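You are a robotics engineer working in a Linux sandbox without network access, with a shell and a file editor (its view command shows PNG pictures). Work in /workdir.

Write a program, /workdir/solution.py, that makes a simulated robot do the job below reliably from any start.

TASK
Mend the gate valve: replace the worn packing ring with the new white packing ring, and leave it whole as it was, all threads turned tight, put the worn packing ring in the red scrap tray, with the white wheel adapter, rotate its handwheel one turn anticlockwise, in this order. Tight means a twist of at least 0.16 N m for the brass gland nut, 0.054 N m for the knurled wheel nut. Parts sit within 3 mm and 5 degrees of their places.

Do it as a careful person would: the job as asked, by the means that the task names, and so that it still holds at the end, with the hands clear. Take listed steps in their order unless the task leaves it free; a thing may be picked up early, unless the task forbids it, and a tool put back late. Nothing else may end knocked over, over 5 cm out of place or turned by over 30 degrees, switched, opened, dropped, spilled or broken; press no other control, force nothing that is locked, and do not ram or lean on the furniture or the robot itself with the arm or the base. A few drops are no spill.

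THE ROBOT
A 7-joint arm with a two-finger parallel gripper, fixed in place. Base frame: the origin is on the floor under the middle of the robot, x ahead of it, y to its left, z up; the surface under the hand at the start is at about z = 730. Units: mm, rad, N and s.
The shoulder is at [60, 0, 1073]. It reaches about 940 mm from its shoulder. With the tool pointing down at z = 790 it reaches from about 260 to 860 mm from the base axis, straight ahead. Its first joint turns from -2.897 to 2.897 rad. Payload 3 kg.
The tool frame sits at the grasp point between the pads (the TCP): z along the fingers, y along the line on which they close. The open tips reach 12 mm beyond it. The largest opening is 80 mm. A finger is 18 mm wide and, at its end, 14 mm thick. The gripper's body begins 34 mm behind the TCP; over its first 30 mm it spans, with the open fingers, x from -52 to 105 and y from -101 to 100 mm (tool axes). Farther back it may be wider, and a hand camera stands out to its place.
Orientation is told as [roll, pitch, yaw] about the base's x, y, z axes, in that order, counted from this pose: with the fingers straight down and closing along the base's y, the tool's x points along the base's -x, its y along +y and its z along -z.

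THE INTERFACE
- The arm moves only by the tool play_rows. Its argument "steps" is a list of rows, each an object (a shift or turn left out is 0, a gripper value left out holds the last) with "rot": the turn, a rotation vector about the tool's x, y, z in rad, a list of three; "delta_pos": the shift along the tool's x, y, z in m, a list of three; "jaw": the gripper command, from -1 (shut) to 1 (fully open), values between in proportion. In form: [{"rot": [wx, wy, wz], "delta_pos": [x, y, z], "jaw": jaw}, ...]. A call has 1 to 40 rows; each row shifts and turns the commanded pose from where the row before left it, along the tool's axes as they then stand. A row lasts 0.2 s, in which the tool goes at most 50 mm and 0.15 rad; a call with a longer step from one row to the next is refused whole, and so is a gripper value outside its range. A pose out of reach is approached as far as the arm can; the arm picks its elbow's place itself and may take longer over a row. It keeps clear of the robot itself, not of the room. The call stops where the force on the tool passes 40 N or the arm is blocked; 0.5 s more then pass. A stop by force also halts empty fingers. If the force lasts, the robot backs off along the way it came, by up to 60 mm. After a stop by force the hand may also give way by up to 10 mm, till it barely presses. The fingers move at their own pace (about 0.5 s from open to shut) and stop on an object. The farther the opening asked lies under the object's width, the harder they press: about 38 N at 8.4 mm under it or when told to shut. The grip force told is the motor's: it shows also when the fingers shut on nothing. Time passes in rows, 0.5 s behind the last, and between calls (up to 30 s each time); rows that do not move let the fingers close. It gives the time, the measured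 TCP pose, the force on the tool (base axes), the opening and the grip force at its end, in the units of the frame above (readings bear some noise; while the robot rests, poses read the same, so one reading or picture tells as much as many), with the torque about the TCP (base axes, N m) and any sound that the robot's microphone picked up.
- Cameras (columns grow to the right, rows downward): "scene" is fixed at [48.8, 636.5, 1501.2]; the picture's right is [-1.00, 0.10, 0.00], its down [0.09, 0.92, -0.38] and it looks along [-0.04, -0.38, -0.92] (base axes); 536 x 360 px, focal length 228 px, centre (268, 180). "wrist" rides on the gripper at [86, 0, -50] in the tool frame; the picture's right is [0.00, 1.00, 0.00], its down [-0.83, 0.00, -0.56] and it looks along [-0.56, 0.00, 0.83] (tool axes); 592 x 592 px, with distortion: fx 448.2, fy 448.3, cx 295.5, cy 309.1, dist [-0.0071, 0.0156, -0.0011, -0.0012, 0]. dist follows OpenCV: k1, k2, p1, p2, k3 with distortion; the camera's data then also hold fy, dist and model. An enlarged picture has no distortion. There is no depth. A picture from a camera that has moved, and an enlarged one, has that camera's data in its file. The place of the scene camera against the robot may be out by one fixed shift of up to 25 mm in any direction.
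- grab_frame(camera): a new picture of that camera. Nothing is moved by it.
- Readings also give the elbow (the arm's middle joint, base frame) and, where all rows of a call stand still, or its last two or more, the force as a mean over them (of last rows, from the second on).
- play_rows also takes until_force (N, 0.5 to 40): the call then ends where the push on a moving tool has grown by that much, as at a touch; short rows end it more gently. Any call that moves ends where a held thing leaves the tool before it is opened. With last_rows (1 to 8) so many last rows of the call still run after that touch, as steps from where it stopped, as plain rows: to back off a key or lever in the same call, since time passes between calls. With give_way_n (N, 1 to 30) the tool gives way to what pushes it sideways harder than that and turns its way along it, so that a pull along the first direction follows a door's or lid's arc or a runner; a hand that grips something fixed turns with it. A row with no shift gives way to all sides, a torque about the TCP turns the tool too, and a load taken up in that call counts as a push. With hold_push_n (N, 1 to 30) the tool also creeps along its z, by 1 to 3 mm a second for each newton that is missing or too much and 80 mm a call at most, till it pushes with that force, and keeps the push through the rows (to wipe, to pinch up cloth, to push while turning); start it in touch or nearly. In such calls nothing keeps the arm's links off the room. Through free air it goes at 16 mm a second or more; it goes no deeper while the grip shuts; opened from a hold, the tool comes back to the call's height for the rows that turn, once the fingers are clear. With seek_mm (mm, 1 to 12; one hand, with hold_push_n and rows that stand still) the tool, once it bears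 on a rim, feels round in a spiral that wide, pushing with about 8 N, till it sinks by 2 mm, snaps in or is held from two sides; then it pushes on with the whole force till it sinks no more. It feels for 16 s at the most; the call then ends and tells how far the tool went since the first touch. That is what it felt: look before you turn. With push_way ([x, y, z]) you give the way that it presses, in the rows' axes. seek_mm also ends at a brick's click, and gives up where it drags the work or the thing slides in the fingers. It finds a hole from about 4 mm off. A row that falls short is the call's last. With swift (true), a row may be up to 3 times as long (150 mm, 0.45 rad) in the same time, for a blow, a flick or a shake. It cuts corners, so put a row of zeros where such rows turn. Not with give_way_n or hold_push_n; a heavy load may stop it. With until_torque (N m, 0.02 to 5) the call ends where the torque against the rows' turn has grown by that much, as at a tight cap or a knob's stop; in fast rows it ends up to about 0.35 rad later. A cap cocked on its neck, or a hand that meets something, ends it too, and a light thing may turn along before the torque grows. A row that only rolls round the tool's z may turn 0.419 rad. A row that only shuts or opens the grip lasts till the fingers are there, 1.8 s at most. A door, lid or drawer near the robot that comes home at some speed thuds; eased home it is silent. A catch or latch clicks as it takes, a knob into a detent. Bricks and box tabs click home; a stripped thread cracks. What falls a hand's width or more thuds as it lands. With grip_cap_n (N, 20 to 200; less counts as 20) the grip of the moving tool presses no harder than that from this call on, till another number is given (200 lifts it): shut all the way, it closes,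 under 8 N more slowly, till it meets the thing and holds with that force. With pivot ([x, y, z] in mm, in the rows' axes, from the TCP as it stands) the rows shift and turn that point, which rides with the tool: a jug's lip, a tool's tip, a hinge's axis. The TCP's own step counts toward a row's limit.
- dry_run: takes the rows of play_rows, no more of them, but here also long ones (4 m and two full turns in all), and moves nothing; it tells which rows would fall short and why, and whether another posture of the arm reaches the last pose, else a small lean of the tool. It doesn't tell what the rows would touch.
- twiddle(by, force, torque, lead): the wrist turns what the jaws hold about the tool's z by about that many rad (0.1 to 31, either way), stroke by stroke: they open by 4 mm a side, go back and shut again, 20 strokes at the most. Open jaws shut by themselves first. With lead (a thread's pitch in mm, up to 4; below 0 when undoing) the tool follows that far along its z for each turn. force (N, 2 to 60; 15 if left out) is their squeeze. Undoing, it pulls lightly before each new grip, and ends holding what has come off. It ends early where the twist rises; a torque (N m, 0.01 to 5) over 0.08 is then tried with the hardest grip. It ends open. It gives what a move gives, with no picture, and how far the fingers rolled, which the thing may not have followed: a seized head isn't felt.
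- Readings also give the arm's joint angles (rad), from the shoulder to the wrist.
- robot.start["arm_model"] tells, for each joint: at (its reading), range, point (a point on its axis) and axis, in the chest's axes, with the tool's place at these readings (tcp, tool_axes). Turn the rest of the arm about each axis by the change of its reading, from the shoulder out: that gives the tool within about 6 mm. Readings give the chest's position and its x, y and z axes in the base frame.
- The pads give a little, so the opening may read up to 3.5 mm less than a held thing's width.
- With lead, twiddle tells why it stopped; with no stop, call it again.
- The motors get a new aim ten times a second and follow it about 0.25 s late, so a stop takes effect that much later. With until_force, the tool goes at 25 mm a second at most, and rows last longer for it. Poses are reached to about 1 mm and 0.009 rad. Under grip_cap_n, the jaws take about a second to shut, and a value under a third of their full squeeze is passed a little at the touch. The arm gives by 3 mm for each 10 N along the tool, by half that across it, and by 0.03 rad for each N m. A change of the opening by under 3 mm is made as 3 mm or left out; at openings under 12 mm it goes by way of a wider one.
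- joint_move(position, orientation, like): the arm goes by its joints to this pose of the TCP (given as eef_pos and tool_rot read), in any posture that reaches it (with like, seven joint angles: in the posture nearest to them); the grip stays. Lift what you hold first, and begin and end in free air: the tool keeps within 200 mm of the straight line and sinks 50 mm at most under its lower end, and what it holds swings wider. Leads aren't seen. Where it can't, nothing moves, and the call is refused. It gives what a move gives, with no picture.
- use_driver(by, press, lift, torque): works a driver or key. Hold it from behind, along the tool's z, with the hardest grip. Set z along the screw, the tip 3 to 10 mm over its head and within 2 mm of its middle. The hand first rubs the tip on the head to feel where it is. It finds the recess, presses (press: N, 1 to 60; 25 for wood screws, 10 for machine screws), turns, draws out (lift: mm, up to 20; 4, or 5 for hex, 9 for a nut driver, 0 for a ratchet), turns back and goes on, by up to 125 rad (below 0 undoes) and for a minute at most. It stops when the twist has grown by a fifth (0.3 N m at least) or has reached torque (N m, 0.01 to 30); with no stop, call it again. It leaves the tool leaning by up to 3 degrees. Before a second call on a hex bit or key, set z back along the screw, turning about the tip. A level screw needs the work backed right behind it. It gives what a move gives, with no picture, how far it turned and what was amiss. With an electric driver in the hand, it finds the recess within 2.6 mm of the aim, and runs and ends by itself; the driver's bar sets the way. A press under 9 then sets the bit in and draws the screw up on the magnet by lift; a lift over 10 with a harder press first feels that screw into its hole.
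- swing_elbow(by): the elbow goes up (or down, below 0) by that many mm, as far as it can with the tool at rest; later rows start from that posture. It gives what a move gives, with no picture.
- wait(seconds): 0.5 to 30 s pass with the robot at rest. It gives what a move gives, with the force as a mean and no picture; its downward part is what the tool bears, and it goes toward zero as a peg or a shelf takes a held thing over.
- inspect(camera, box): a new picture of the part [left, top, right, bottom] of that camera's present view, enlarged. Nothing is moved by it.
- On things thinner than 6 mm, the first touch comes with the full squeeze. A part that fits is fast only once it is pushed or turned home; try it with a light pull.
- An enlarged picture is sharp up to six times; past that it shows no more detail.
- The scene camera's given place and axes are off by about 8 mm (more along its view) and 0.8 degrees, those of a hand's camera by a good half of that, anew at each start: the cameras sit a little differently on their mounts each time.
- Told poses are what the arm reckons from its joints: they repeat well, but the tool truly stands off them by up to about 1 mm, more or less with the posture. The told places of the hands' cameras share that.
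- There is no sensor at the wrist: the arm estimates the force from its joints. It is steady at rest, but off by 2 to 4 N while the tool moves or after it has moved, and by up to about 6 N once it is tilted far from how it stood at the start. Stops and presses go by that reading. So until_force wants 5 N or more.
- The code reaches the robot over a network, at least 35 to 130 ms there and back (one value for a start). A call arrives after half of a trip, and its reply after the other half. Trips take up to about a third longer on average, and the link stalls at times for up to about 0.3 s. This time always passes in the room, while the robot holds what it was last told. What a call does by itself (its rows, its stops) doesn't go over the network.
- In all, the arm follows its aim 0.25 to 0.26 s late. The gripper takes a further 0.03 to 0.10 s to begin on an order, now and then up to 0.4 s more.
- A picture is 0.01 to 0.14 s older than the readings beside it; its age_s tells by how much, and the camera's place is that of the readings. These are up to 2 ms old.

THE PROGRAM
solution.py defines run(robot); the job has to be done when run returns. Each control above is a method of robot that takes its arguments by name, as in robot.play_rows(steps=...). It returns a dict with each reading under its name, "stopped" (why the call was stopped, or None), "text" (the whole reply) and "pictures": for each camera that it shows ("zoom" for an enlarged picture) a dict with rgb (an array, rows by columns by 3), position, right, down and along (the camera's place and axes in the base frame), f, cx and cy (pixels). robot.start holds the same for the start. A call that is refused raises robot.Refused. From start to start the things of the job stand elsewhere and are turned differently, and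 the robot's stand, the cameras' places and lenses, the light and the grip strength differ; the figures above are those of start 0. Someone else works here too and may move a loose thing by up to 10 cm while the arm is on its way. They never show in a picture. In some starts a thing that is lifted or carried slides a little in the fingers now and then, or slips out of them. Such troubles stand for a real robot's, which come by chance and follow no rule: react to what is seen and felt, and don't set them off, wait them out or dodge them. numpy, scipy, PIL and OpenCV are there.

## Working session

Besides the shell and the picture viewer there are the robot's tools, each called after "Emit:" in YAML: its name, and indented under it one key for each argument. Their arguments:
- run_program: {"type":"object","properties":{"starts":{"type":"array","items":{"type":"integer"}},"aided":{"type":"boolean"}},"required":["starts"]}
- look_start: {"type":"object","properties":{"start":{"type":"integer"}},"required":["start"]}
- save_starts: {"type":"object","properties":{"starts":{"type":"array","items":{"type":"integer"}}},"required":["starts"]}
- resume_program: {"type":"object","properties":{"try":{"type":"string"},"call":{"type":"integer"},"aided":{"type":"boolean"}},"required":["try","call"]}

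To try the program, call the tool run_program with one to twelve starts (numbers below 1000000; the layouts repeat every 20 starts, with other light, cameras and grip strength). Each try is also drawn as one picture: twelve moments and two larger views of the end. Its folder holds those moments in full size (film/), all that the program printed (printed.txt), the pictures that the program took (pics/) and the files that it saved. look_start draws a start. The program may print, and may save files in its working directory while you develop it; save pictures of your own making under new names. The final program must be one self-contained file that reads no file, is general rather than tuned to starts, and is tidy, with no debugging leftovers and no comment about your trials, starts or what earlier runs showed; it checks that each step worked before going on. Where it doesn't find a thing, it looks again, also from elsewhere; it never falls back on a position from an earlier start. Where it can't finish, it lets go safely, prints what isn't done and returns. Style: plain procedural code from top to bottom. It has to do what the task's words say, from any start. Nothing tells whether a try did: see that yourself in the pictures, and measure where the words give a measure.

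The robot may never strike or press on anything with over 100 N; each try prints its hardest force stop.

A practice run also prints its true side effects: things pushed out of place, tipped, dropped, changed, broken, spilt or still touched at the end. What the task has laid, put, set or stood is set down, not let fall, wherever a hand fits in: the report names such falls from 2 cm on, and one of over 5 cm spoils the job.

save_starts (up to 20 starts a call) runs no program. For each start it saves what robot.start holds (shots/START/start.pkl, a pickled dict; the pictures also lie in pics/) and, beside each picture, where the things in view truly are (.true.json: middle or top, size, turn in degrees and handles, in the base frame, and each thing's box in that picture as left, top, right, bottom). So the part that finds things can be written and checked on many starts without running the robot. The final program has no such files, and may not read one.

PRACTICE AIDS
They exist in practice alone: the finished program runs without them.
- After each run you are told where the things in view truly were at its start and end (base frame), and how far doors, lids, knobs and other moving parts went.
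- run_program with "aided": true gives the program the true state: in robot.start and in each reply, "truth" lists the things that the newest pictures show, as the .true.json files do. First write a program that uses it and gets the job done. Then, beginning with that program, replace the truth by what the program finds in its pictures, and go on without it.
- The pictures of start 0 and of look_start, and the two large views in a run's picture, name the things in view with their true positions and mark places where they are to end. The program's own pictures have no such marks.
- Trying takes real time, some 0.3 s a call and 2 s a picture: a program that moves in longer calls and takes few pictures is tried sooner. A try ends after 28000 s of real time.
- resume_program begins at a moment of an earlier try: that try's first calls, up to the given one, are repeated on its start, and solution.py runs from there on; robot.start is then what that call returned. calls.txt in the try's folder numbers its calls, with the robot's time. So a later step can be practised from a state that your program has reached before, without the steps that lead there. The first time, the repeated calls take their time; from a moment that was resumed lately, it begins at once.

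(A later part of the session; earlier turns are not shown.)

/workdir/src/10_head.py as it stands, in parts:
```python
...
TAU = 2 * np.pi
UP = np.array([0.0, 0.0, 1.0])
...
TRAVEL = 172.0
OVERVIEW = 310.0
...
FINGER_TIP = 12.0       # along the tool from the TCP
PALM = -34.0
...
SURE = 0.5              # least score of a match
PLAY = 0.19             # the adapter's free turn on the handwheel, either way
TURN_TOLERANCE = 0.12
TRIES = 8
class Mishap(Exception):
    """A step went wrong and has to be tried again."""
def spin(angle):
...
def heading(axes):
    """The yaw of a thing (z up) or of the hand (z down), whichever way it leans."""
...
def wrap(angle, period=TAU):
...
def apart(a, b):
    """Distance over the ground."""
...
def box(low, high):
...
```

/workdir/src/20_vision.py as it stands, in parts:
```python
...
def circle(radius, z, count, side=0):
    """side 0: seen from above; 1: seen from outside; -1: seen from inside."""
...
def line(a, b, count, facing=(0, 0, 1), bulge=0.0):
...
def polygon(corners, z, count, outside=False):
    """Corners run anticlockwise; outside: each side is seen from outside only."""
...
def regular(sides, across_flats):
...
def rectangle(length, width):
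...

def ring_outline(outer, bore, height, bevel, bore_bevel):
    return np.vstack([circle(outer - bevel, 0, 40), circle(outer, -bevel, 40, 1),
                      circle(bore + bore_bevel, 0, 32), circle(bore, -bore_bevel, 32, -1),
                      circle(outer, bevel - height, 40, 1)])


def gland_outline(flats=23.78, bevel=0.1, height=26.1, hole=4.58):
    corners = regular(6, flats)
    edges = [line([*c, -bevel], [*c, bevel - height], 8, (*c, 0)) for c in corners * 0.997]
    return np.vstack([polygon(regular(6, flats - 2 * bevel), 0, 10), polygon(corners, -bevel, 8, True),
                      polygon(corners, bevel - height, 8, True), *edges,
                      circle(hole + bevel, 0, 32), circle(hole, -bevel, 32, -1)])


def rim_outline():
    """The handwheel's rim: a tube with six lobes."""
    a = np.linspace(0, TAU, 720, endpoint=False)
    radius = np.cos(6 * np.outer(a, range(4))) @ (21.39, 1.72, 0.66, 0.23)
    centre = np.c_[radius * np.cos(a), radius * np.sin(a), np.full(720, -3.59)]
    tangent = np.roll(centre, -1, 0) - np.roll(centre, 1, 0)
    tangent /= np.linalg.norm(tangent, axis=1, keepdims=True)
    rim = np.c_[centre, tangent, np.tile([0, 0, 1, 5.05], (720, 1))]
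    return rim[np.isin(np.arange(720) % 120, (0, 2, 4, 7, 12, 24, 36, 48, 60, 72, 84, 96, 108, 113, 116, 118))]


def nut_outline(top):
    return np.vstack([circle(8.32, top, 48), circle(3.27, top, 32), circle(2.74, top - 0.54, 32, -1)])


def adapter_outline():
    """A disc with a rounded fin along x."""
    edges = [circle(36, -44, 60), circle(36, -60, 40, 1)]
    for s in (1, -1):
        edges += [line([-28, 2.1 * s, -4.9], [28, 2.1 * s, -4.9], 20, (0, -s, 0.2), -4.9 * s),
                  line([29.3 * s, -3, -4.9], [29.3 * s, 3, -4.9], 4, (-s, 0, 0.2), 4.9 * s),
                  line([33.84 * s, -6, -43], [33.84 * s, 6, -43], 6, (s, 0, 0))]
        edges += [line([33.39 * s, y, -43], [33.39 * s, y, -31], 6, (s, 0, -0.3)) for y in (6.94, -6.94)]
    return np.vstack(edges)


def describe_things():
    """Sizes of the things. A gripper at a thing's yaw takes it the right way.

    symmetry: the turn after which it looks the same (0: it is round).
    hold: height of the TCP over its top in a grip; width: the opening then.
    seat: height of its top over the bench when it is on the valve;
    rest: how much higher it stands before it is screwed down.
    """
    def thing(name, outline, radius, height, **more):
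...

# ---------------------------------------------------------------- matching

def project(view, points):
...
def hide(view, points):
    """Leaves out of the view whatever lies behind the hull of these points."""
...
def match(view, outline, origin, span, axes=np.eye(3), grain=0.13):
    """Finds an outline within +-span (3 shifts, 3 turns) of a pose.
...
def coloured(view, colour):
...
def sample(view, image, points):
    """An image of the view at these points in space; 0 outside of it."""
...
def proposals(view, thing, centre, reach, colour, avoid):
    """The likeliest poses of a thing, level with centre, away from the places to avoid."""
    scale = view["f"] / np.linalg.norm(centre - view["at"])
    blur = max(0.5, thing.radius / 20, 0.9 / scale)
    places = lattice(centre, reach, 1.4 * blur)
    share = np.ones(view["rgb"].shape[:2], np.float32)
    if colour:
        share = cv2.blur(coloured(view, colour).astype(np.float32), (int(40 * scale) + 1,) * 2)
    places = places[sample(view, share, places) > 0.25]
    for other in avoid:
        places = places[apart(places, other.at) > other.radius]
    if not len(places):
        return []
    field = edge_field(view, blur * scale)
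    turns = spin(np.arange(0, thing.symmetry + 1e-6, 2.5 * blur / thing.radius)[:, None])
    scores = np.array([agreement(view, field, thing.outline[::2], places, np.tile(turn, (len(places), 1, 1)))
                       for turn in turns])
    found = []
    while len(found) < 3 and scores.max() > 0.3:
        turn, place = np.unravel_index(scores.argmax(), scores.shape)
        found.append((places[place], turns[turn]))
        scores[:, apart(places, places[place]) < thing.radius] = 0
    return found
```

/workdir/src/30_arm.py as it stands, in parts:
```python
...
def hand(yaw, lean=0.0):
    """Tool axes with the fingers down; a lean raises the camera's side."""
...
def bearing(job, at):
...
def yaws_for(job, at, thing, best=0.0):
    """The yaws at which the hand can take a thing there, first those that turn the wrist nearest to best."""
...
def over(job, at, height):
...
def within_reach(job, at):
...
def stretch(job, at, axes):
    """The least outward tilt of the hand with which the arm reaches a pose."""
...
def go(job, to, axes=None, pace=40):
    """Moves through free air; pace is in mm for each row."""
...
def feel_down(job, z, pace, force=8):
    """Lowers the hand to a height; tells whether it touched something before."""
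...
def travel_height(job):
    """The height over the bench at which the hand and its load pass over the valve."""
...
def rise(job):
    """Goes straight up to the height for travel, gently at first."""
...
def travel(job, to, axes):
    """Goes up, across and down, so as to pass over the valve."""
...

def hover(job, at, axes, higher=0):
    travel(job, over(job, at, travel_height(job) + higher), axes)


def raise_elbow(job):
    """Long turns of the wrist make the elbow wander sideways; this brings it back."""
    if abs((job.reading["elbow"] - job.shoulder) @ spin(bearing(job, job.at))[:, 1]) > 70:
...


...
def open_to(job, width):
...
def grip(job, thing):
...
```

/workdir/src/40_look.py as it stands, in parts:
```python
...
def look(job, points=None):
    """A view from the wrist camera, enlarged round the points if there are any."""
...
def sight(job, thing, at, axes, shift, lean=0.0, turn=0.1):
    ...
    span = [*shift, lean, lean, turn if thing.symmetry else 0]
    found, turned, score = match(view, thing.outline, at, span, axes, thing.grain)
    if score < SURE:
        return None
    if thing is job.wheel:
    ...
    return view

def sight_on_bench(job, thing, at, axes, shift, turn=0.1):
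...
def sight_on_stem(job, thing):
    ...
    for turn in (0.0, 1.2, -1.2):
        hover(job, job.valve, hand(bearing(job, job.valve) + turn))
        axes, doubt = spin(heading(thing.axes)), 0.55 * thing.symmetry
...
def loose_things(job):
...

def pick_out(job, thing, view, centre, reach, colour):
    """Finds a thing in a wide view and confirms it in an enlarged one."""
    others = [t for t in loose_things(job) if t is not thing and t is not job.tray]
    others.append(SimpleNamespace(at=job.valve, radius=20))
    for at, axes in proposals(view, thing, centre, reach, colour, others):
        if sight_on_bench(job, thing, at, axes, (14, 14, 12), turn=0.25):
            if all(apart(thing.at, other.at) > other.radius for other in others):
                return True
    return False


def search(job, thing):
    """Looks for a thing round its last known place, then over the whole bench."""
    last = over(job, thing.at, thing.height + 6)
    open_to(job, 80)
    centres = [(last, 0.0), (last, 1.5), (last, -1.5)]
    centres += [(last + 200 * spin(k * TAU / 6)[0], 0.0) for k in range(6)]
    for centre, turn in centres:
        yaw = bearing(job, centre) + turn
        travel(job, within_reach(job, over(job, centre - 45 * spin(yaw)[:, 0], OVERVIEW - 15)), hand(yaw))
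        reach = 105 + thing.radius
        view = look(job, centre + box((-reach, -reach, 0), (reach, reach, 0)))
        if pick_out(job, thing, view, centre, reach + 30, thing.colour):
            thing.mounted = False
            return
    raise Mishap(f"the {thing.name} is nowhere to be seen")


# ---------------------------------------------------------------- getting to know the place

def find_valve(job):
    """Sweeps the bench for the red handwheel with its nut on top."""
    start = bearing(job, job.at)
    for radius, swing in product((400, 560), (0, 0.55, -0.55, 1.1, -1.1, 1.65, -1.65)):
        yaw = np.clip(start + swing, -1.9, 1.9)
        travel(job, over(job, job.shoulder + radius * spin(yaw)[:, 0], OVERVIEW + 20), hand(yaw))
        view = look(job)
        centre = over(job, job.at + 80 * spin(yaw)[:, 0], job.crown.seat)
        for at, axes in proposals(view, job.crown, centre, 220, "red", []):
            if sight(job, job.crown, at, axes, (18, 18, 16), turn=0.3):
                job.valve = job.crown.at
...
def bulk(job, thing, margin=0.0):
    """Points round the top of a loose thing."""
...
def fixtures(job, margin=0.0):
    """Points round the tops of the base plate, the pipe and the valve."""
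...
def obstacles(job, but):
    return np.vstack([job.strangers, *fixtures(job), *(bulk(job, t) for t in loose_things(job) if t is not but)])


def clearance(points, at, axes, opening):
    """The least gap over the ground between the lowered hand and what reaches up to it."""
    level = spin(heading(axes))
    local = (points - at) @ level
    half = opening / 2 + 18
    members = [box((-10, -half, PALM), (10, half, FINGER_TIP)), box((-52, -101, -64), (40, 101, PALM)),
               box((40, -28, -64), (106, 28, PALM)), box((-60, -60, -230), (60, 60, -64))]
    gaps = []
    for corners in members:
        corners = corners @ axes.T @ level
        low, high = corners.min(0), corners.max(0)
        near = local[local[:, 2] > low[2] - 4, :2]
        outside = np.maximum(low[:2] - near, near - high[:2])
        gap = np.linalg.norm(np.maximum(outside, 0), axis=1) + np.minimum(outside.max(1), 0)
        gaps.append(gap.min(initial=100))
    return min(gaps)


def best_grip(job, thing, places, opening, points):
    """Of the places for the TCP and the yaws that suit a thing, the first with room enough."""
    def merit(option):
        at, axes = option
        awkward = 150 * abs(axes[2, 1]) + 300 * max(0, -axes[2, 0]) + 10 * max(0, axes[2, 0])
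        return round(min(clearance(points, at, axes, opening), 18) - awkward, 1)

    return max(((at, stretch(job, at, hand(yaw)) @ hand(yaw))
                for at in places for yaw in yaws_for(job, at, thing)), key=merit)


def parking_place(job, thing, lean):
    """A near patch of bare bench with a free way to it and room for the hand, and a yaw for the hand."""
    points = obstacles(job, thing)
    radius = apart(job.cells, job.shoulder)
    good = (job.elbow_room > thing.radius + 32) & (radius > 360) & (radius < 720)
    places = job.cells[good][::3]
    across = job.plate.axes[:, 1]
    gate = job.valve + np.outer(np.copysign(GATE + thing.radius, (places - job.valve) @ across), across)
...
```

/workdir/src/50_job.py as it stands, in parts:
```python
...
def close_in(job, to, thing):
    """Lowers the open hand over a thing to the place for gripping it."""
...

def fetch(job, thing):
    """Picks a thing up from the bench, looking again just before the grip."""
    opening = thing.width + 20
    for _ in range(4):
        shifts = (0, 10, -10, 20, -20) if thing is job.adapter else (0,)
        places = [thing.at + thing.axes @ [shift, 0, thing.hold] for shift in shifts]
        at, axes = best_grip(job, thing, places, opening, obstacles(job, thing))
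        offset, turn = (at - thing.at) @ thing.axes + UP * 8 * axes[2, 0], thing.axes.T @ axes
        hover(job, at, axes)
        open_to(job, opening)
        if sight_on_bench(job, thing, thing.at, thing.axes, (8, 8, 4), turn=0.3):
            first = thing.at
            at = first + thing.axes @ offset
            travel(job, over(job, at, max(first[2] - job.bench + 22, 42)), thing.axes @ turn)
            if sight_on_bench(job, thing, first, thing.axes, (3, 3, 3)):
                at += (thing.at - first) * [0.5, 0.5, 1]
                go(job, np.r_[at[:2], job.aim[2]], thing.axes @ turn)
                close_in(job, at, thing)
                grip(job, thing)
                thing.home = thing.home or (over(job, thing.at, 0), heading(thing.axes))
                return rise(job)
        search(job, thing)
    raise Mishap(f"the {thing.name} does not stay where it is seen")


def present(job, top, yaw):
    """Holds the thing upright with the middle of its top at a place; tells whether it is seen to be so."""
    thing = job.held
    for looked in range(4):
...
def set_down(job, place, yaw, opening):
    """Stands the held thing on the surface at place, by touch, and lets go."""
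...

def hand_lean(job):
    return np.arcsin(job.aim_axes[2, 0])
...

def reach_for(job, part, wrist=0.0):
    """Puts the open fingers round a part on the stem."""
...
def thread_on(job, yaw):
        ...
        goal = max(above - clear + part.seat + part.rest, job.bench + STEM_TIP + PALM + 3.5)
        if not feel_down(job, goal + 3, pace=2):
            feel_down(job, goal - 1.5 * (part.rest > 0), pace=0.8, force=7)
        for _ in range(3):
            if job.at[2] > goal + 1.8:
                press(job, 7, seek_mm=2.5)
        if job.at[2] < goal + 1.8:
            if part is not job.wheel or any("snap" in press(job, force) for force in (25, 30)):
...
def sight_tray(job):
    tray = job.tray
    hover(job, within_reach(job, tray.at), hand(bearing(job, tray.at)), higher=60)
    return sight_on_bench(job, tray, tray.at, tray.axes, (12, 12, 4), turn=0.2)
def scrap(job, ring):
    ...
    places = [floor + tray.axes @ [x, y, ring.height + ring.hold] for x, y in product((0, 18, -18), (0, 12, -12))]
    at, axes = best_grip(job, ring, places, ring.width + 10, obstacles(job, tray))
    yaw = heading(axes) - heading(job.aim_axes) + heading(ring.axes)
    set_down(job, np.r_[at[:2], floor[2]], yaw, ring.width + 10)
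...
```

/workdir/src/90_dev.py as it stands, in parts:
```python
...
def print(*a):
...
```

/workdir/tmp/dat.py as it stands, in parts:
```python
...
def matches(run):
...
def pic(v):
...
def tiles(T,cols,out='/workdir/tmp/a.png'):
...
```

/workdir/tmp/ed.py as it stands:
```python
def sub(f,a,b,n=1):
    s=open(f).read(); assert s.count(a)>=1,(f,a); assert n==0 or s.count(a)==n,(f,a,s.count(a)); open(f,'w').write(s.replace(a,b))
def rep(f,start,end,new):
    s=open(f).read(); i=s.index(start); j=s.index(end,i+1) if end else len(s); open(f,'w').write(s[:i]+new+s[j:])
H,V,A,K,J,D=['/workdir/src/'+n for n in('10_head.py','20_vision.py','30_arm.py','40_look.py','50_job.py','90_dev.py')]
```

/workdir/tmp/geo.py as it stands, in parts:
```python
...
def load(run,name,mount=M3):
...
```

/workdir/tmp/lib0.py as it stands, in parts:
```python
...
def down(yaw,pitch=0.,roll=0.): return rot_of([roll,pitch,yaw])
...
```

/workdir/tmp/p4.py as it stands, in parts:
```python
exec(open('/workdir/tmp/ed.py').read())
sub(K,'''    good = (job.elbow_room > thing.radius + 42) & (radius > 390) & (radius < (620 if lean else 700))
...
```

```bash
cd /workdir && cat > tmp/drops.py <<'EOF'
import re,glob,sys,pickle,zlib,numpy as np
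for run in sys.argv[1:]:
  for d in sorted(glob.glob(f'runs/{run}_start*')):
    L=open(d+'/log.txt').read().splitlines()
    try: s=pickle.loads(zlib.decompress(open(d+'/state_01.z','rb').read()))[2]
    except: continue
    loc=lambda p: np.round(((np.r_[p[:2],0]-s['valve'])@s['plate'].axes)[:2]).astype(int)
    for i,l in enumerate(L):
        m=re.search(r'PRINT.*: the (.*) slipped',l)
        if not m: continue
        p=None
        for k in L[max(0,i-4):i]:
            q=re.search(r' t [\d.]+ \[([^\]]*)\]',k)
            if q: p=np.array(eval(q[1]))
        land=None
        for k in L[i:i+25]:
            q=re.search(r"\('TRUE', \[([^\]]*)\], \[([^\]]*)\], ([-\d.]+), (\d+)",k)
            if q and 'tray' not in k and 'crown' not in k: land=(loc(np.array(eval(q[1]))),q[2],'tilt',q[4]); break
        print(d[5:],m[1].ljust(18),'lost',None if p is None else (loc(p),int(p[2]-730)),'lands',land)
EOF
python3 tmp/drops.py 029 032 | sed 's/array//g'; ls runs/032_start29/pics | sed -n '1,400p' | awk -F_ '$1>=350 && $1<=400' | grep png | tr '\n' ' '
```

```text
029_start21 wheel nut          lost (([223, 137]), 213) lands (([224, 139]), '730.0, 744.0', 'tilt', '0')
029_start21 handwheel          lost (([298,  49]), 163) lands (([299,  49]), '730.0, 740.0', 'tilt', '0')
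029_start23 wheel nut          lost (([-126,   87]), 171) lands (([-162,  110]), '730.0, 744.0', 'tilt', '0')
029_start23 wheel adapter      lost (([176, 138]), 173) lands (([175, 168]), '730.0, 790.0', 'tilt', '0')
029_start24 wheel adapter      lost (([134, 149]), 143) lands (([106, 160]), '730.0, 790.0', 'tilt', '0')
029_start25 wheel adapter      lost (([218, 144]), 144) lands (([211, 146]), '730.0, 790.0', 'tilt', '0')
029_start25 wheel adapter      lost (([189, 125]), 196) lands (([207, 120]), '730.0, 790.0', 'tilt', '0')
029_start31 handwheel          lost (([261, -40]), 110) lands (([258, -38]), '730.0, 741.0', 'tilt', '0')
029_start31 handwheel          lost (([33, -5]), 172) lands (([ 104, -173]), '730.0, 741.0', 'tilt', '180')
029_start31 handwheel          lost (([308, -76]), 109) lands (([308, -76]), '730.0, 741.0', 'tilt', '180')
029_start31 handwheel          lost (([215, -55]), 171) lands (([250, -64]), '730.0, 740.0', 'tilt', '180')
032_start21 gland nut          lost (([-85, -94]), 211) lands (([-67, -89]), '730.0, 756.0', 'tilt', '0')
032_start29 new packing ring   lost (([-237,   59]), 171) lands (([-314,  174]), '727.0, 747.0', 'tilt', '90')
032_start31 worn packing ring  lost (([-127,  115]), 225) lands (([-101,  119]), '730.0, 738.0', 'tilt', '0')
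032_start33 wheel nut          lost (([-48, -87]), 212) lands (([-39, -84]), '730.0, 744.0', 'tilt', '0')
032_start33 worn packing ring  lost (([297, -67]), 170) lands (([309, -63]), '730.0, 738.0', 'tilt', '0')
032_start37 gland nut          lost (([22, 84]), 174) lands (([ 58, 100]), '730.0, 756.0', 'tilt', '0')
032_start38 gland ring         lost (([227, -92]), 155) lands (([228, -91]), '730.0, 737.0', 'tilt', '0')
032_start38 handwheel          lost (([-63, -92]), 171) lands (([-98, -90]), '730.0, 741.0', 'tilt', '0')
032_start38 handwheel          lost (([-98, -91]), 121) lands (([-101,  -76]), '730.0, 741.0', 'tilt', '0')
032_start39 handwheel          lost (([-209,  129]), 61) lands (([-210,  129]), '730.0, 741.0', 'tilt', '0')
351_zoom.png 355_wrist.png 361_zoom.png 376_zoom.png 380_zoom.png 400_zoom.png 
```

```bash
cd /workdir && ls runs/032_start29/pics | grep png | wc -l; python3 tmp/mont.py tmp/a.png 3 500 runs/032_start29/pics/355_wrist.png runs/032_start29/pics/361_zoom.png runs/032_start29/pics/376_zoom.png runs/032_start29/pics/380_zoom.png runs/032_start29/pics/400_zoom.png runs/032_start29/pics/351_zoom.png
```

```text
300
```

View /workdir/tmp/a.png

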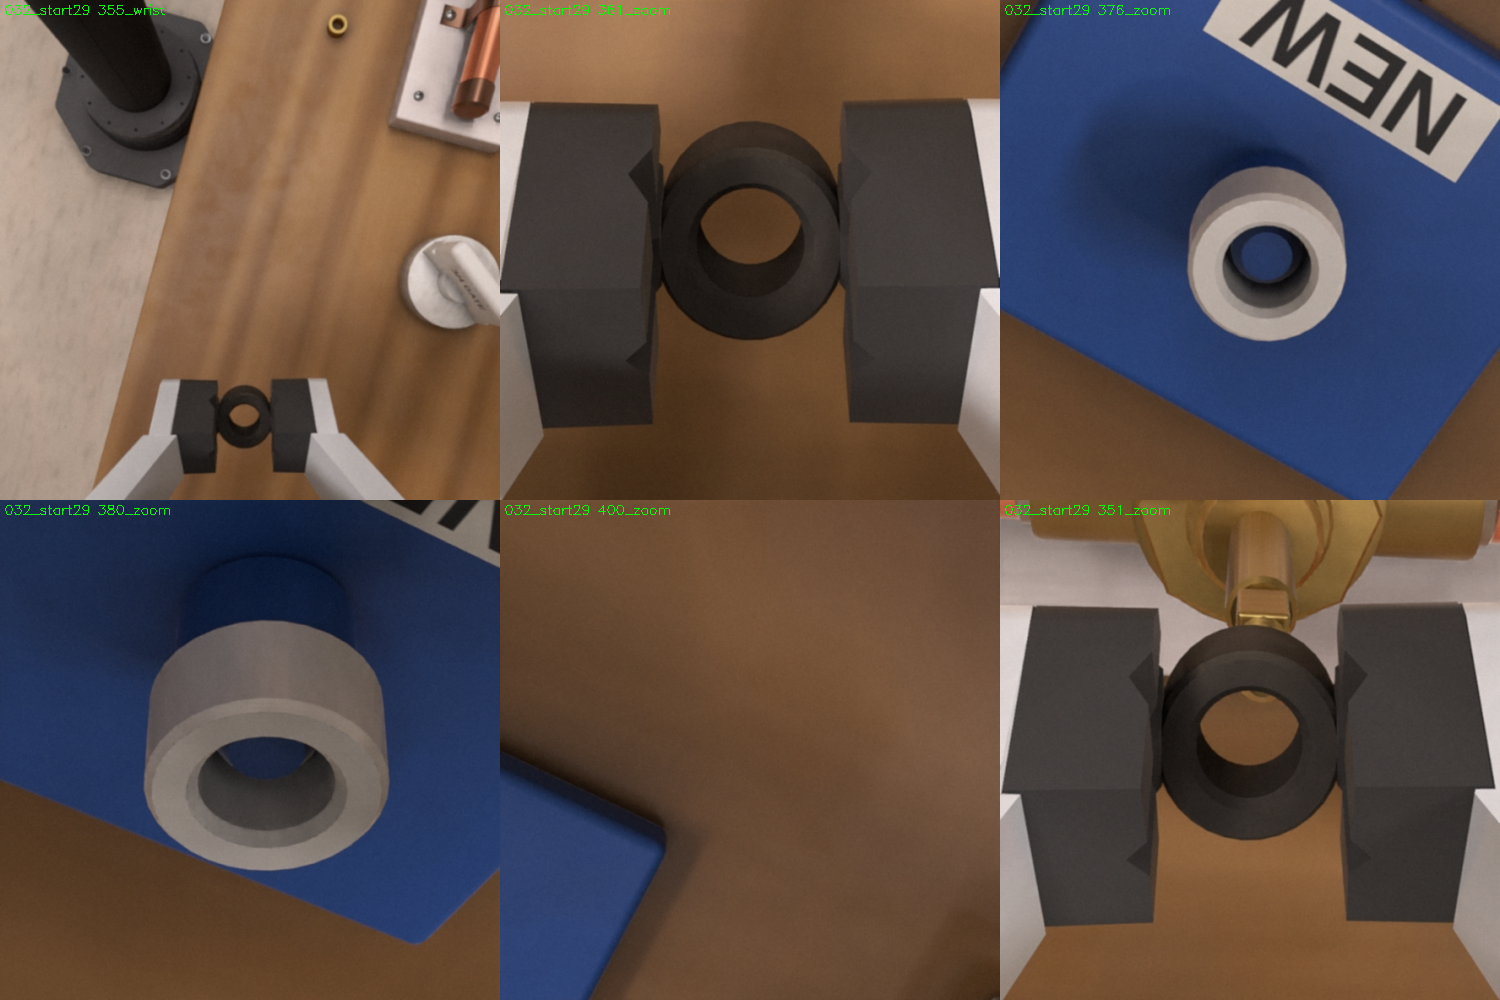

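```bash
cd /workdir && cat > tmp/t3.py <<'EOF'
exec(open('/workdir/tmp/dat.py').read())
def crop(v,at,r,size=370):
    p=project(v,at); k=size/2/(r*v['f']/np.linalg.norm(at-v['at']))
    return cv2.warpAffine(v['rgb'][...,::-1],np.array([[k,0,size/2-k*p[0]],[0,k,size/2-k*p[1]]]),(size,size),flags=cv2.INTER_CUBIC)
T=[]
M=[m for m in matches('029_start31') if m[0]=='wheel' and not m[1]['held'] and m[5][2]>.5 and m[5][0][2]<760]
up=[m for m in M if any(x.get('tilt')==0 and 'handw' in x['name'] for x in m[1]['truth'])]; dn=[m for m in M if any(x.get('tilt')==180 and 'handw' in x['name'] for x in m[1]['truth'])]
print([round(m[5][2],2) for m in up],[round(m[5][2],2) for m in dn])
for m in up[-2:]+dn[1:3]: T.append(crop(pic(m[1]),m[5][0]-UP*4,34))
for s,names in ((13,('adapter','gland nut','knurled','gland ring')),(0,('gland nut','knurled')),(6,('knurled',)),(7,('knurled',))):
    V,valve,pa,bench=pickle.load(open(f'runs/030_start{s}/views.pkl','rb'))
    for n in names:
        best=None
        for tag,v in V:
            if tag!='ALL': continue
            for x in v['truth']:
                if n in x['name'] and 'centre' in x:
                    at=np.r_[x['centre'][:2],np.mean(x['foot_top_z'])]; d=np.linalg.norm(project(v,at)-[296,250])
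                    if best is None or d<best[0]: best=(d,v,at,x)
        if best: T.append(crop(best[1],best[2],55 if n=='adapter' else 24)); print(s,n,best[3].get('tilt'),best[3]['foot_top_z'])
tiles(T,4)
EOF
python3 tmp/t3.py
```

```text
[0.74, 0.88, 0.87, 0.88, 0.87] [0.62, 0.86, 0.81, 0.88, 0.8, 0.85, 0.81, 0.71, 0.85, 0.82]
13 adapter 124 [706.0, 799.0]
13 gland nut 90 [724.0, 760.0]
13 knurled 90 [726.0, 751.0]
13 gland ring 90 [727.0, 747.0]
0 gland nut 180 [730.0, 756.0]
0 knurled 90 [745.0, 770.0]
6 knurled 180 [730.0, 744.0]
7 knurled 180 [730.0, 744.0]
```

View /workdir/tmp/a.png

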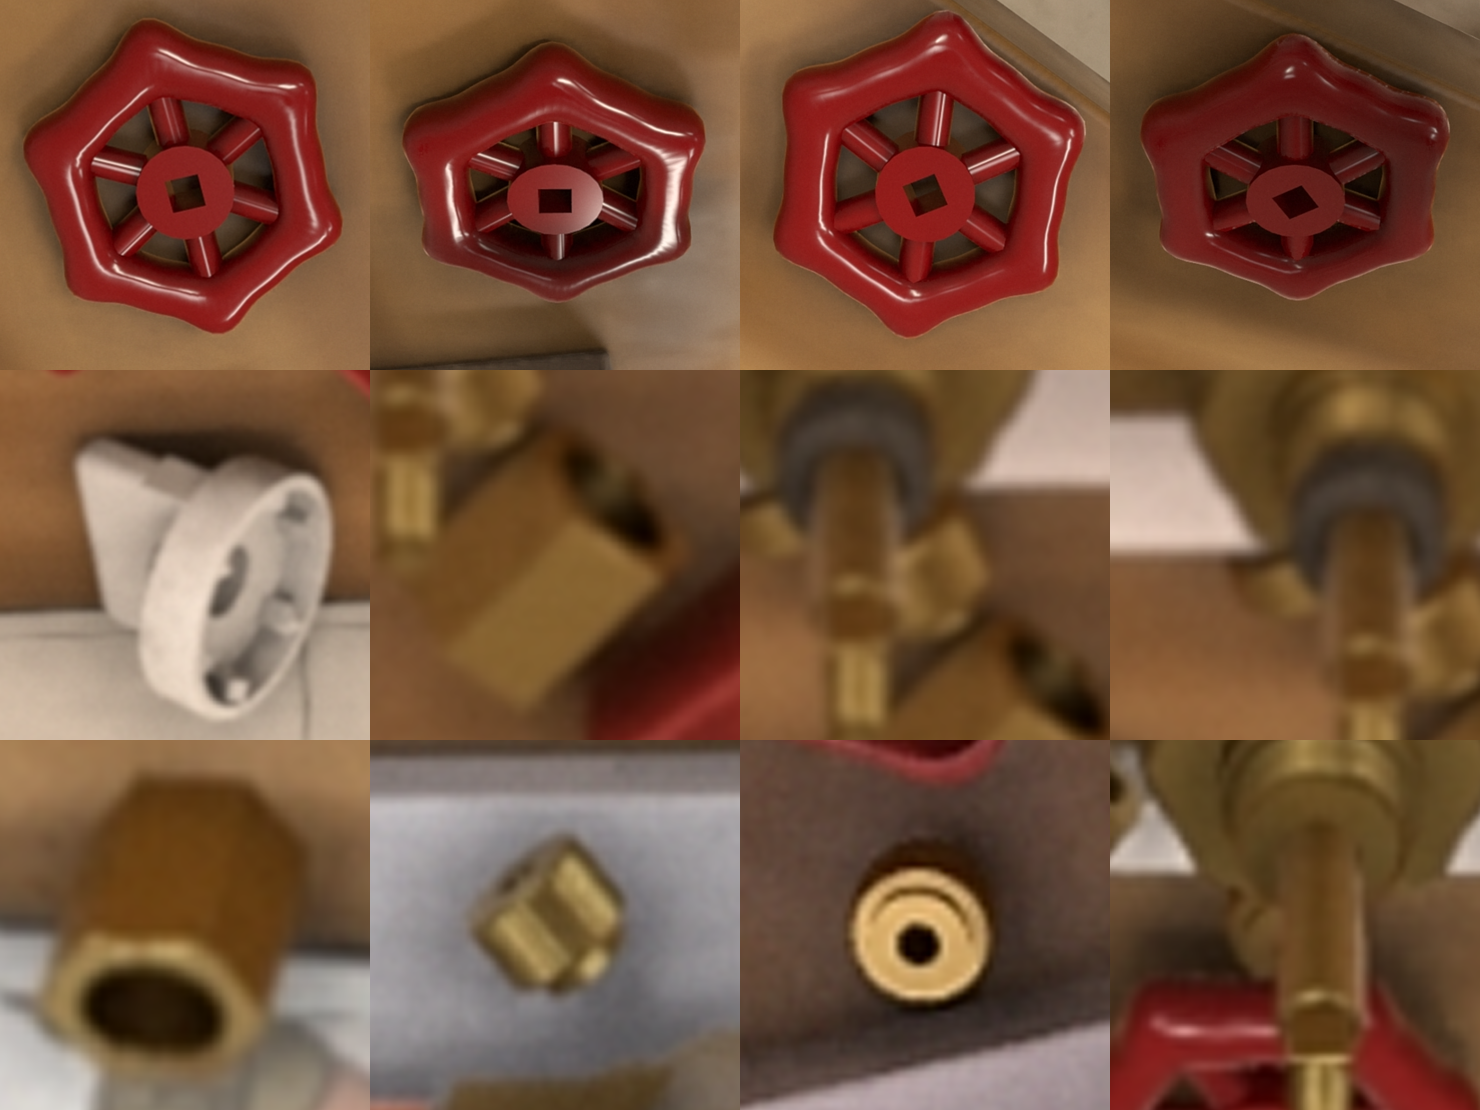

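```bash
cd /workdir && cat > tmp/t4.py <<'EOF'
exec(open('/workdir/tmp/dat.py').read())
def wo(d): 
    r=rim_outline(); r[:,2]+=3.59-d
    return np.vstack([r, circle(8.51, 0, 64), polygon(rectangle(5.85, 5.85), 0, 12)])
for run in ('029_start31','032_start38','032_start39'):
  M=[m for m in matches(run) if m[0]=='wheel' and not m[1]['held'] and m[5][2]>.5 and m[5][0][2]<760]
  for m in M[:(15 if '31' in run else 4)]:
    v=pic(m[1]); t=[x for x in v['truth'] if 'handw' in x['name']][0]; ray=m[5][0]-v['at']
    out=[]
    for g in (.3,.15):
        s=[match(v,wo(d),m[5][0],[2,2,3,0,0,.05],m[5][1],g)[2] for d in (3.59,5.41)]
        out.append('%.2f %.2f'%tuple(s))
    print(run,v['call'],'tilt',t['tilt'],'dist %.0f angle %.0f'%(np.linalg.norm(ray),np.degrees(np.arccos(-ray[2]/np.linalg.norm(ray)))),*out,sep=' | ')
EOF
python3 tmp/t4.py
```

```text
029_start31 | 513 | tilt | 0 | dist 377 angle 25 | 0.71 0.67 | 0.69 0.62
029_start31 | 516 | tilt | 0 | dist 233 angle 21 | 0.88 0.81 | 0.87 0.78
029_start31 | 518 | tilt | 0 | dist 116 angle 45 | 0.86 0.78 | 0.85 0.73
029_start31 | 537 | tilt | 0 | dist 233 angle 22 | 0.87 0.81 | 0.86 0.73
029_start31 | 539 | tilt | 0 | dist 116 angle 45 | 0.86 0.80 | 0.86 0.77
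029_start31 | 564 | tilt | 180 | dist 394 angle 31 | 0.73 0.79 | 0.69 0.73
029_start31 | 568 | tilt | 180 | dist 233 angle 21 | 0.76 0.86 | 0.80 0.84
029_start31 | 571 | tilt | 180 | dist 118 angle 45 | 0.75 0.81 | 0.74 0.81
029_start31 | 613 | tilt | 180 | dist 232 angle 21 | 0.81 0.87 | 0.74 0.85
029_start31 | 616 | tilt | 180 | dist 120 angle 45 | 0.65 0.85 | 0.73 0.85
029_start31 | 701 | tilt | 180 | dist 232 angle 21 | 0.81 0.87 | 0.76 0.85
029_start31 | 703 | tilt | 180 | dist 119 angle 45 | 0.72 0.84 | 0.73 0.85
029_start31 | 724 | tilt | 180 | dist 365 angle 21 | 0.68 0.71 | 0.65 0.69
029_start31 | 727 | tilt | 180 | dist 229 angle 21 | 0.81 0.85 | 0.74 0.84
029_start31 | 729 | tilt | 180 | dist 117 angle 46 | 0.67 0.85 | 0.73 0.83
032_start38 | 496 | tilt | 0 | dist 233 angle 21 | 0.88 0.83 | 0.87 0.79
032_start38 | 499 | tilt | 0 | dist 119 angle 45 | 0.87 0.83 | 0.86 0.79
032_start38 | 518 | tilt | 0 | dist 374 angle 24 | 0.69 0.66 | 0.65 0.61
032_start38 | 521 | tilt | 0 | dist 234 angle 21 | 0.89 0.85 | 0.87 0.78
032_start39 | 166 | tilt | 0 | dist 375 angle 22 | 0.73 0.65 | 0.69 0.58
032_start39 | 476 | tilt | 0 | dist 240 angle 23 | 0.90 0.83 | 0.87 0.73
032_start39 | 478 | tilt | 0 | dist 125 angle 46 | 0.88 0.77 | 0.84 0.67
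```

```bash
cd /workdir && cp -r src tmp/src_032 && cat > tmp/p5.py <<'EOF'
exec(open('/workdir/tmp/ed.py').read())
sub(H,'TURN_TOLERANCE = 0.12','TURN_TOLERANCE = 0.07')
sub(J,'''            if job.at[2] > goal + 1.8:''','''            if job.at[2] > goal + 3:''')
sub(J,'''        if job.at[2] < goal + 1.8:''','''        if job.at[2] < goal + 3:''')
sub(J,'''feel_down(job, goal + 3, pace=2)''','''feel_down(job, goal + 4, pace=2)''')
# ---- outlines
rep(V,'def ring_outline','def adapter_outline','''def ring_outline(outer, bore, height, bevel, bore_bevel):
    return np.vstack([circle(outer - bevel, 0, 40), circle(outer, -bevel, 40, 1),
                      circle(bore + bore_bevel, 0, 32), circle(bore, -bore_bevel, 32, -1),
                      circle(outer, bevel - height, 40, 1)])


def gland_outline(*holes):
    corners = regular(6, 23.78)
    edges = [line([*c, -0.1], [*c, -26], 8, (*c, 0)) for c in corners * 0.997]
    edges += [polygon(regular(6, 23.58), 0, 10), polygon(corners, -0.1, 8, True), polygon(corners, -26, 8, True)]
    for hole in holes:
        edges += [circle(hole + 0.1, 0, 32), circle(hole, -0.1, 32, -1)]
    return np.vstack(edges)


def rim_outline(z):
    """The handwheel's rim: a tube with six lobes."""
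    a = np.linspace(0, TAU, 720, endpoint=False)
    radius = np.cos(6 * np.outer(a, range(4))) @ (21.39, 1.72, 0.66, 0.23)
    centre = np.c_[radius * np.cos(a), radius * np.sin(a), np.full(720, z)]
    tangent = np.roll(centre, -1, 0) - np.roll(centre, 1, 0)
    tangent /= np.linalg.norm(tangent, axis=1, keepdims=True)
    rim = np.c_[centre, tangent, np.tile([0, 0, 1, 5.05], (720, 1))]
    return rim[np.isin(np.arange(720) % 120, (0, 2, 4, 7, 12, 24, 36, 48, 60, 72, 84, 96, 108, 113, 116, 118))]


def wheel_outline(rim_z):
    return np.vstack([rim_outline(rim_z), circle(8.51, 0, 48), polygon(rectangle(5.85, 5.85), 0, 10)])


def nut_outline(top):
    return np.vstack([circle(8.32, top, 48), circle(3.27, top, 32), circle(2.74, top - 0.54, 32, -1)])


def lying_outline(upright, length, girth, rounded):
    """A part on its side with its axis along x, both of its ends like the top of the upright one."""
    edges = []
    for s in (1, -1):
        turn = Rotation.from_euler("zy", [TAU / 4, s * TAU / 4]).as_matrix()
        end = np.c_[(upright[:, :9].reshape(-1, 3) @ turn.T).reshape(-1, 9), upright[:, 9]]
        end[:, :3] += (s * length / 2, 0, -girth / 2)
        edges.append(end)
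        if rounded:
            edges.append(line([-length / 2, 0, -girth / 2], [length / 2, 0, -girth / 2], 24, bulge=s * girth / 2))
    return np.vstack(edges)


''')
rep(V,'def describe_things','# ---------------------------------------------------------------- matching','''def describe(name, outline, radius, height, **more):
    """The sizes of a thing. A gripper at the thing's yaw takes it the right way.

    symmetry: the turn after which it looks the same (0: it is round).
    hold: height of the TCP over its top in a grip; width: the opening then.
    seat: height of its top over the bench when it is on the valve;
    rest: how much higher it stands before it is screwed down.
    fallen: the other ways in which it can lie, described as things of their own;
    tip: for these, the hand's lean at which it is let go to turn it over.
    """
    usual = dict(symmetry=0, grain=0.13, colour=None, squeeze=200, lean=0, rest=0, lead=0, fallen=(), tip=0,
                 at=None, axes=np.eye(3), mounted=False, home=None, shunned=())
    return SimpleNamespace(name=name, outline=outline, radius=radius, height=height, **{**usual, **more})


def on_its_side(part, upright, length, girth, rounded=True):
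    return describe(part.name, lying_outline(upright, length, girth, rounded), part.radius + 2, girth,
                    hold=-girth / 2, width=part.width + 1, squeeze=part.squeeze, symmetry=TAU / 2, grain=0.25,
                    tip=0.95)


def upside_down(part, outline, tip=0.95):
    return describe(part.name, outline, part.radius, part.height, hold=-part.height / 3, width=part.width,
                    symmetry=part.symmetry, grain=part.grain, colour=part.colour, tip=tip)


def describe_things():
    ring = ring_outline(7.74, 4.3, 7.96, 0.55, 0.76)
    nut = describe("wheel nut", nut_outline(0), 9, 14, hold=3, width=16.7, seat=143, rest=3,
                   lead=1.0, pinch=20, torque=0.09)
    wheel = describe("handwheel", wheel_outline(-3.59), 29, 9, hold=4.3, width=49, seat=129, rest=1,
                     symmetry=TAU / 6, grain=0.3, colour="red")
    gland = describe("gland nut", gland_outline(4.58), 14, 26, hold=2.5, width=23.4, seat=107, rest=4,
                     symmetry=TAU / 6, lead=1.5, pinch=30, torque=0.25)
    collar = describe("gland ring", ring_outline(7.81, 4.3, 7.03, 0.42, 0.76), 8, 7, hold=6.5, width=14.6,
                      seat=103, squeeze=20)
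    worn = describe("worn packing ring", ring, 8, 8, hold=5.8, width=14.3, seat=96, squeeze=20, lean=0.6)
    new = describe("new packing ring", ring, 8, 8, hold=6.0, width=14.3, seat=96, squeeze=20)
    nut.fallen = (on_its_side(nut, np.vstack([circle(8.32, 0, 32), circle(8.32, 0, 32, 1)]), 12, 16.6),
                  upside_down(nut, np.vstack([nut_outline(0)[48:], circle(8.32, -2, 48), circle(6, 0, 48)])))
    gland.fallen = (on_its_side(gland, gland_outline(), 26, 23.8, rounded=False),
                    upside_down(gland, gland_outline(9)))
    wheel.fallen = (upside_down(wheel, wheel_outline(-5.41), tip=1.3),)
    for part in (collar, worn, new):
        part.fallen = (on_its_side(part, part.outline[:-40], part.height, 15.5),)
    return dict(
        nut=nut, wheel=wheel, gland=gland, collar=collar, worn=worn, new=new,
        crown=describe("handwheel with its nut", np.vstack([rim_outline(-3.59), nut_outline(14)[::2]]), 29, 9,
                       seat=129, symmetry=TAU / 6, grain=0.3),
        adapter=describe("wheel adapter", adapter_outline(), 36, 60, hold=-12, width=13.7, seat=178,
                         symmetry=TAU / 2, grain=0.35, colour="pale"),
        tray=describe("scrap tray", polygon(rectangle(106, 85), 0, 24), 70, 26,
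                      symmetry=TAU / 2, grain=0.8, colour="red"),
        plate=describe("base plate", polygon(rectangle(410, 90), 0, 40), 210, 12, symmetry=TAU / 2, grain=1.5))


''')
sub(V,'blur = max(0.5, thing.radius / 20, 0.9 / scale)','blur = max(3.8 * thing.grain, thing.radius / 20, 0.9 / scale)')
# ---- arm
rep(A,'def hover','def raise_elbow','''def hover(job, at, yaw, higher=0):
    at = over(job, at, travel_height(job) + higher)
    travel(job, at, stretch(job, at, hand(yaw)) @ hand(yaw))


''')
sub(K,'hover(job, job.valve, hand(bearing(job, job.valve) + turn))','hover(job, job.valve, bearing(job, job.valve) + turn)')
sub(J,'hover(job, within_reach(job, tray.at), hand(bearing(job, tray.at)), higher=60)','hover(job, within_reach(job, tray.at), bearing(job, tray.at), higher=60)')
# ---- looking
sub(K,'''    found, turned, score = match(view, thing.outline, at, span, axes, thing.grain)
    if score < SURE:
''','''    found, turned, thing.score = match(view, thing.outline, at, span, axes, thing.grain)
    if thing.score < SURE:
''')
rep(K,'def pick_out','# ---------------------------------------------------------------- getting to know','''def pick_out(job, thing, view, centre, reach, colour):
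    """Finds a thing in a wide view and confirms it in an enlarged one."""
    others = [t for t in loose_things(job) if t.name not in (thing.name, job.tray.name)]
    others.append(SimpleNamespace(at=job.valve, radius=20))
    last = thing.at
    for at, axes in proposals(view, thing, centre, reach, colour, others):
        if sight_on_bench(job, thing, at, axes, (14, 14, 12), turn=0.25):
            if thing.score > SURE + 0.06 and all(apart(thing.at, other.at) > other.radius for other in others):
                return True
    thing.at = last
    return False


def how_it_lies(job, thing, seen):
    """Of a thing and its fallen forms, the one that best fits a close view of where one of them was seen."""
    forms = (thing, *thing.fallen)
    floor, axes = seen.at - UP * seen.height, seen.axes
    hover(job, floor, bearing(job, floor))
    for form in forms:
        turn = 0.2 if form.symmetry == seen.symmetry else form.symmetry / 2
        sight_on_bench(job, form, floor + UP * form.height, axes, (6, 6, 5), turn)
    best = max(forms, key=lambda form: form.score)
    return best if best.score > SURE + 0.1 else None


def spot(job, thing):
    """Looks for a thing round its last known place, then over the whole bench; returns it as it lies."""
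    last = thing.at
    open_to(job, 80)
    places = [job.valve + job.plate.axes @ [along, across, 0]
              for along, across in product(range(-400, 401, 200), (-90, 120))]
    places.sort(key=lambda place: apart(place, last))
    for centre, turn in [(last, 0.0), (last, 1.5), *product(places, [0.0]), *product(places, [1.5])]:
        yaw = bearing(job, centre) + turn
        station = within_reach(job, over(job, centre - 45 * spin(yaw)[:, 0], OVERVIEW - 15))
        reach = 105 + thing.radius
        travel(job, station, hand(yaw))
        view = look(job, over(job, centre, thing.height) + box((-reach, -reach, 0), (reach, reach, 0)))
        for form in (thing, *thing.fallen):
            travel(job, station, hand(yaw))
            if pick_out(job, form, view, over(job, centre, form.height + 6), reach + 30, form.colour):
                found = how_it_lies(job, thing, form) if thing.fallen else thing
                if found:
                    thing.at, thing.mounted = found.at, False
                    return found
    thing.at = last
    raise Mishap(f"the {thing.name} is nowhere to be seen")


''')
sub(K,'''*(bulk(job, t) for t in loose_things(job) if t is not but)])''','''
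                      *(bulk(job, thing) for thing in loose_things(job) if thing.name != but.name)])''')
sub(K,'fixtures(job), \n','fixtures(job),\n')
rep(K,'def clearance','def parking_place','''def clearance(points, at, axes, opening):
    """The least gap between the hand and the columns under the points; a gap below the hand counts threefold."""
    tip, root = opening / 2 + 15, opening / 2 + 19
    members = [((-9, -tip, -8), (9, tip, FINGER_TIP)), ((-11, -root, PALM), (11, root, -8)),
               ((-52, -101, -64), (40, 101, PALM)), ((40, -28, -64), (106, 28, PALM)),
               ((-60, -60, -230), (60, 60, -64))]
    points = points[apart(points, at) < 150 + 130 * np.hypot(*axes[2, :2])] - at
    gap = 100
    for low, high in members:
        heights = box(low, high) @ axes[2]
        levels = np.linspace([np.inf, np.inf, heights.min()], [np.inf, np.inf, heights.max()], 5)
        local = np.minimum(points, levels[:, None]) @ axes
        outside = np.maximum(low - local, local - high)
        gaps = np.linalg.norm(np.maximum(outside, 0) * [1, 1, 3], axis=2) + np.minimum(outside.max(2), 0)
        gap = gaps.min(initial=gap)
    return gap


def best_grip(job, thing, places, floor, points, leans):
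    """The place, axes and opening of the hand that leave it room, with the first of the leans if they can."""
    options = []
    for place, lean, spare in product(places, leans, (20, 10)):
        for yaw in yaws_for(job, place, thing):
            axes = stretch(job, place, hand(yaw, lean)) @ hand(yaw, lean)
            tips = box((-9, 0, FINGER_TIP), (9, 0, FINGER_TIP)) @ axes[2]
            at = np.r_[place[:2], max(place[2], floor + 1.3 - tips.min())]
            room = clearance(points, at, axes, thing.width + spare)
            off = np.arcsin(axes[2, 0]) - leans[0]
            awkward = 150 * abs(axes[2, 1]) + 40 * abs(off) + 260 * max(0, -off - 0.01) + (20 - spare)
            awkward += 200 * sum(abs(wrap(yaw - other)) < 0.3 for other in thing.shunned)
            merit = min(room, 18) - 100 * np.clip(3 - room, 0, 6) - awkward
            options.append((round(merit, 1), at, axes, thing.width + spare))
    return max(options, key=lambda option: option[0])[1:]


''')
sub(K,'''        levels = np.linspace([np.inf, np.inf, heights.min()], [np.inf, np.inf, heights.max()], 5)
''','''        levels = np.c_[np.full((5, 2), np.inf), np.linspace(heights.min(), heights.max(), 5)]
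''')
# ---- handling
rep(J,'def fetch','def present','''def fetch(job, thing):
    """Picks a thing up from the bench, looking again just before the grip."""
    leans = (-0.55, -0.3, 0) if thing.tip else (0, 0.3, -0.3, -0.55)
    shifts = (0, 10, -10, 20, -20) if thing is job.adapter else (0,)
    for _ in range(4):
        places = [thing.at + thing.axes @ [shift, 0, thing.hold] for shift in shifts]
        at, axes, opening = best_grip(job, thing, places, thing.at[2] - thing.height, obstacles(job, thing), leans)
        offset, turn = (at - thing.at) @ thing.axes, thing.axes.T @ axes
        hover(job, at, heading(axes))
        open_to(job, opening)
        if sight_on_bench(job, thing, thing.at, thing.axes, (8, 8, 4), turn=0.3):
            first = thing.at
            at = first + thing.axes @ offset
            travel(job, over(job, at, max(first[2] - job.bench + 22, 42)), thing.axes @ turn)
            if sight_on_bench(job, thing, first, thing.axes, (3, 3, 3)):
                at += (thing.at - first) * [0.5, 0.5, 1]
                go(job, np.r_[at[:2], job.aim[2]], thing.axes @ turn)
                thing.shunned += (heading(axes),)
                close_in(job, at, thing)
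                grip(job, thing)
                thing.shunned = ()
                thing.home = thing.home or (over(job, thing.at, 0), heading(thing.axes))
                return rise(job)
        search(job, thing)
    raise Mishap(f"the {thing.name} does not stay where it is seen")


''')
rep(J,'def hand_lean','def reach_for','''def find_room(job, lean):
    """Takes the held thing to a patch of bench that is seen to be bare, with room for a hand at this lean."""
    thing = job.held
    for _ in range(TRIES):
        place, yaw = parking_place(job, thing, lean)
        travel(job, over(job, place, TRAVEL + 40), hand(yaw, max(0, np.arcsin(job.aim_axes[2, 0]))))
        view = look(job)
        rim = bulk(job, thing, 4)
        hide(view, np.vstack([rim, rim - UP * thing.height]))
        patch = job.cells[apart(job.cells, place) < thing.radius + 26]
        taken = patch[sample(view, view["shown"] & ~coloured(view, "wood"), patch) > 0]
        if len(taken) < 3:
            return place
        job.elbow_room[apart(job.cells, taken.mean(0)) < 70] = 0
    raise Mishap(f"there is no room to set the {thing.name} down")


def park(job):
    thing = job.held
    place = find_room(job, np.arcsin(job.aim_axes[:, 0] @ thing.axes[:, 2]))
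    set_down(job, place, heading(thing.axes), thing.width + 16)


def tip_over(job, form):
    """Takes a fallen part with the hand leaning one way, and lets go of it with the hand leaning the other way."""
    fetch(job, form)
    place = find_room(job, form.tip)
    yaw = heading(job.aim_axes)
    go(job, job.aim, hand(yaw, form.tip))
    go(job, over(job, place, 60), pace=25)
    feel_down(job, job.bench + 19 + 65 * (form.tip - 0.95), pace=3, force=6)
    open_to(job, form.width + 16)
    rise(job)
    go(job, job.aim, hand(yaw))
    return yaw


def search(job, thing):
    """Finds a thing that is not where it was thought to be, and stands it up if it has fallen over."""
    for _ in range(TRIES):
        form = spot(job, thing)
        if form is thing:
            return
        try:
            yaw = tip_over(job, form)
        finally:
            thing.at = form.at
        if form is not thing.fallen[0]:
            thing.fallen[0].shunned = (yaw + np.pi,)
    raise Mishap(f"the {thing.name} does not stand up")


''')
sub(J,'''    at, axes = best_grip(job, ring, places, ring.width + 10, obstacles(job, tray))
''','''    at, axes, _ = best_grip(job, ring, places, floor[2], obstacles(job, tray), leans=(0,))
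''')
EOF
python3 tmp/p5.py; python3 tmp/build.py; python3 tmp/t2.py; grep -n "hand_lean" src/*.py
```

```text
1483 linesTraceback (most recent call last):
  File "/workdir/tmp/t2.py", line 8, in <module>
    for p in obstacles(job,None): cv2.circle(im,P(p),1,(200,200,200),-1)
             ~~~~~~~~~^^^^^^^^^^
  File "<string>", line 927, in obstacles
  File "<string>", line 928, in <genexpr>
AttributeError: 'NoneType' object has no attribute 'name'
```

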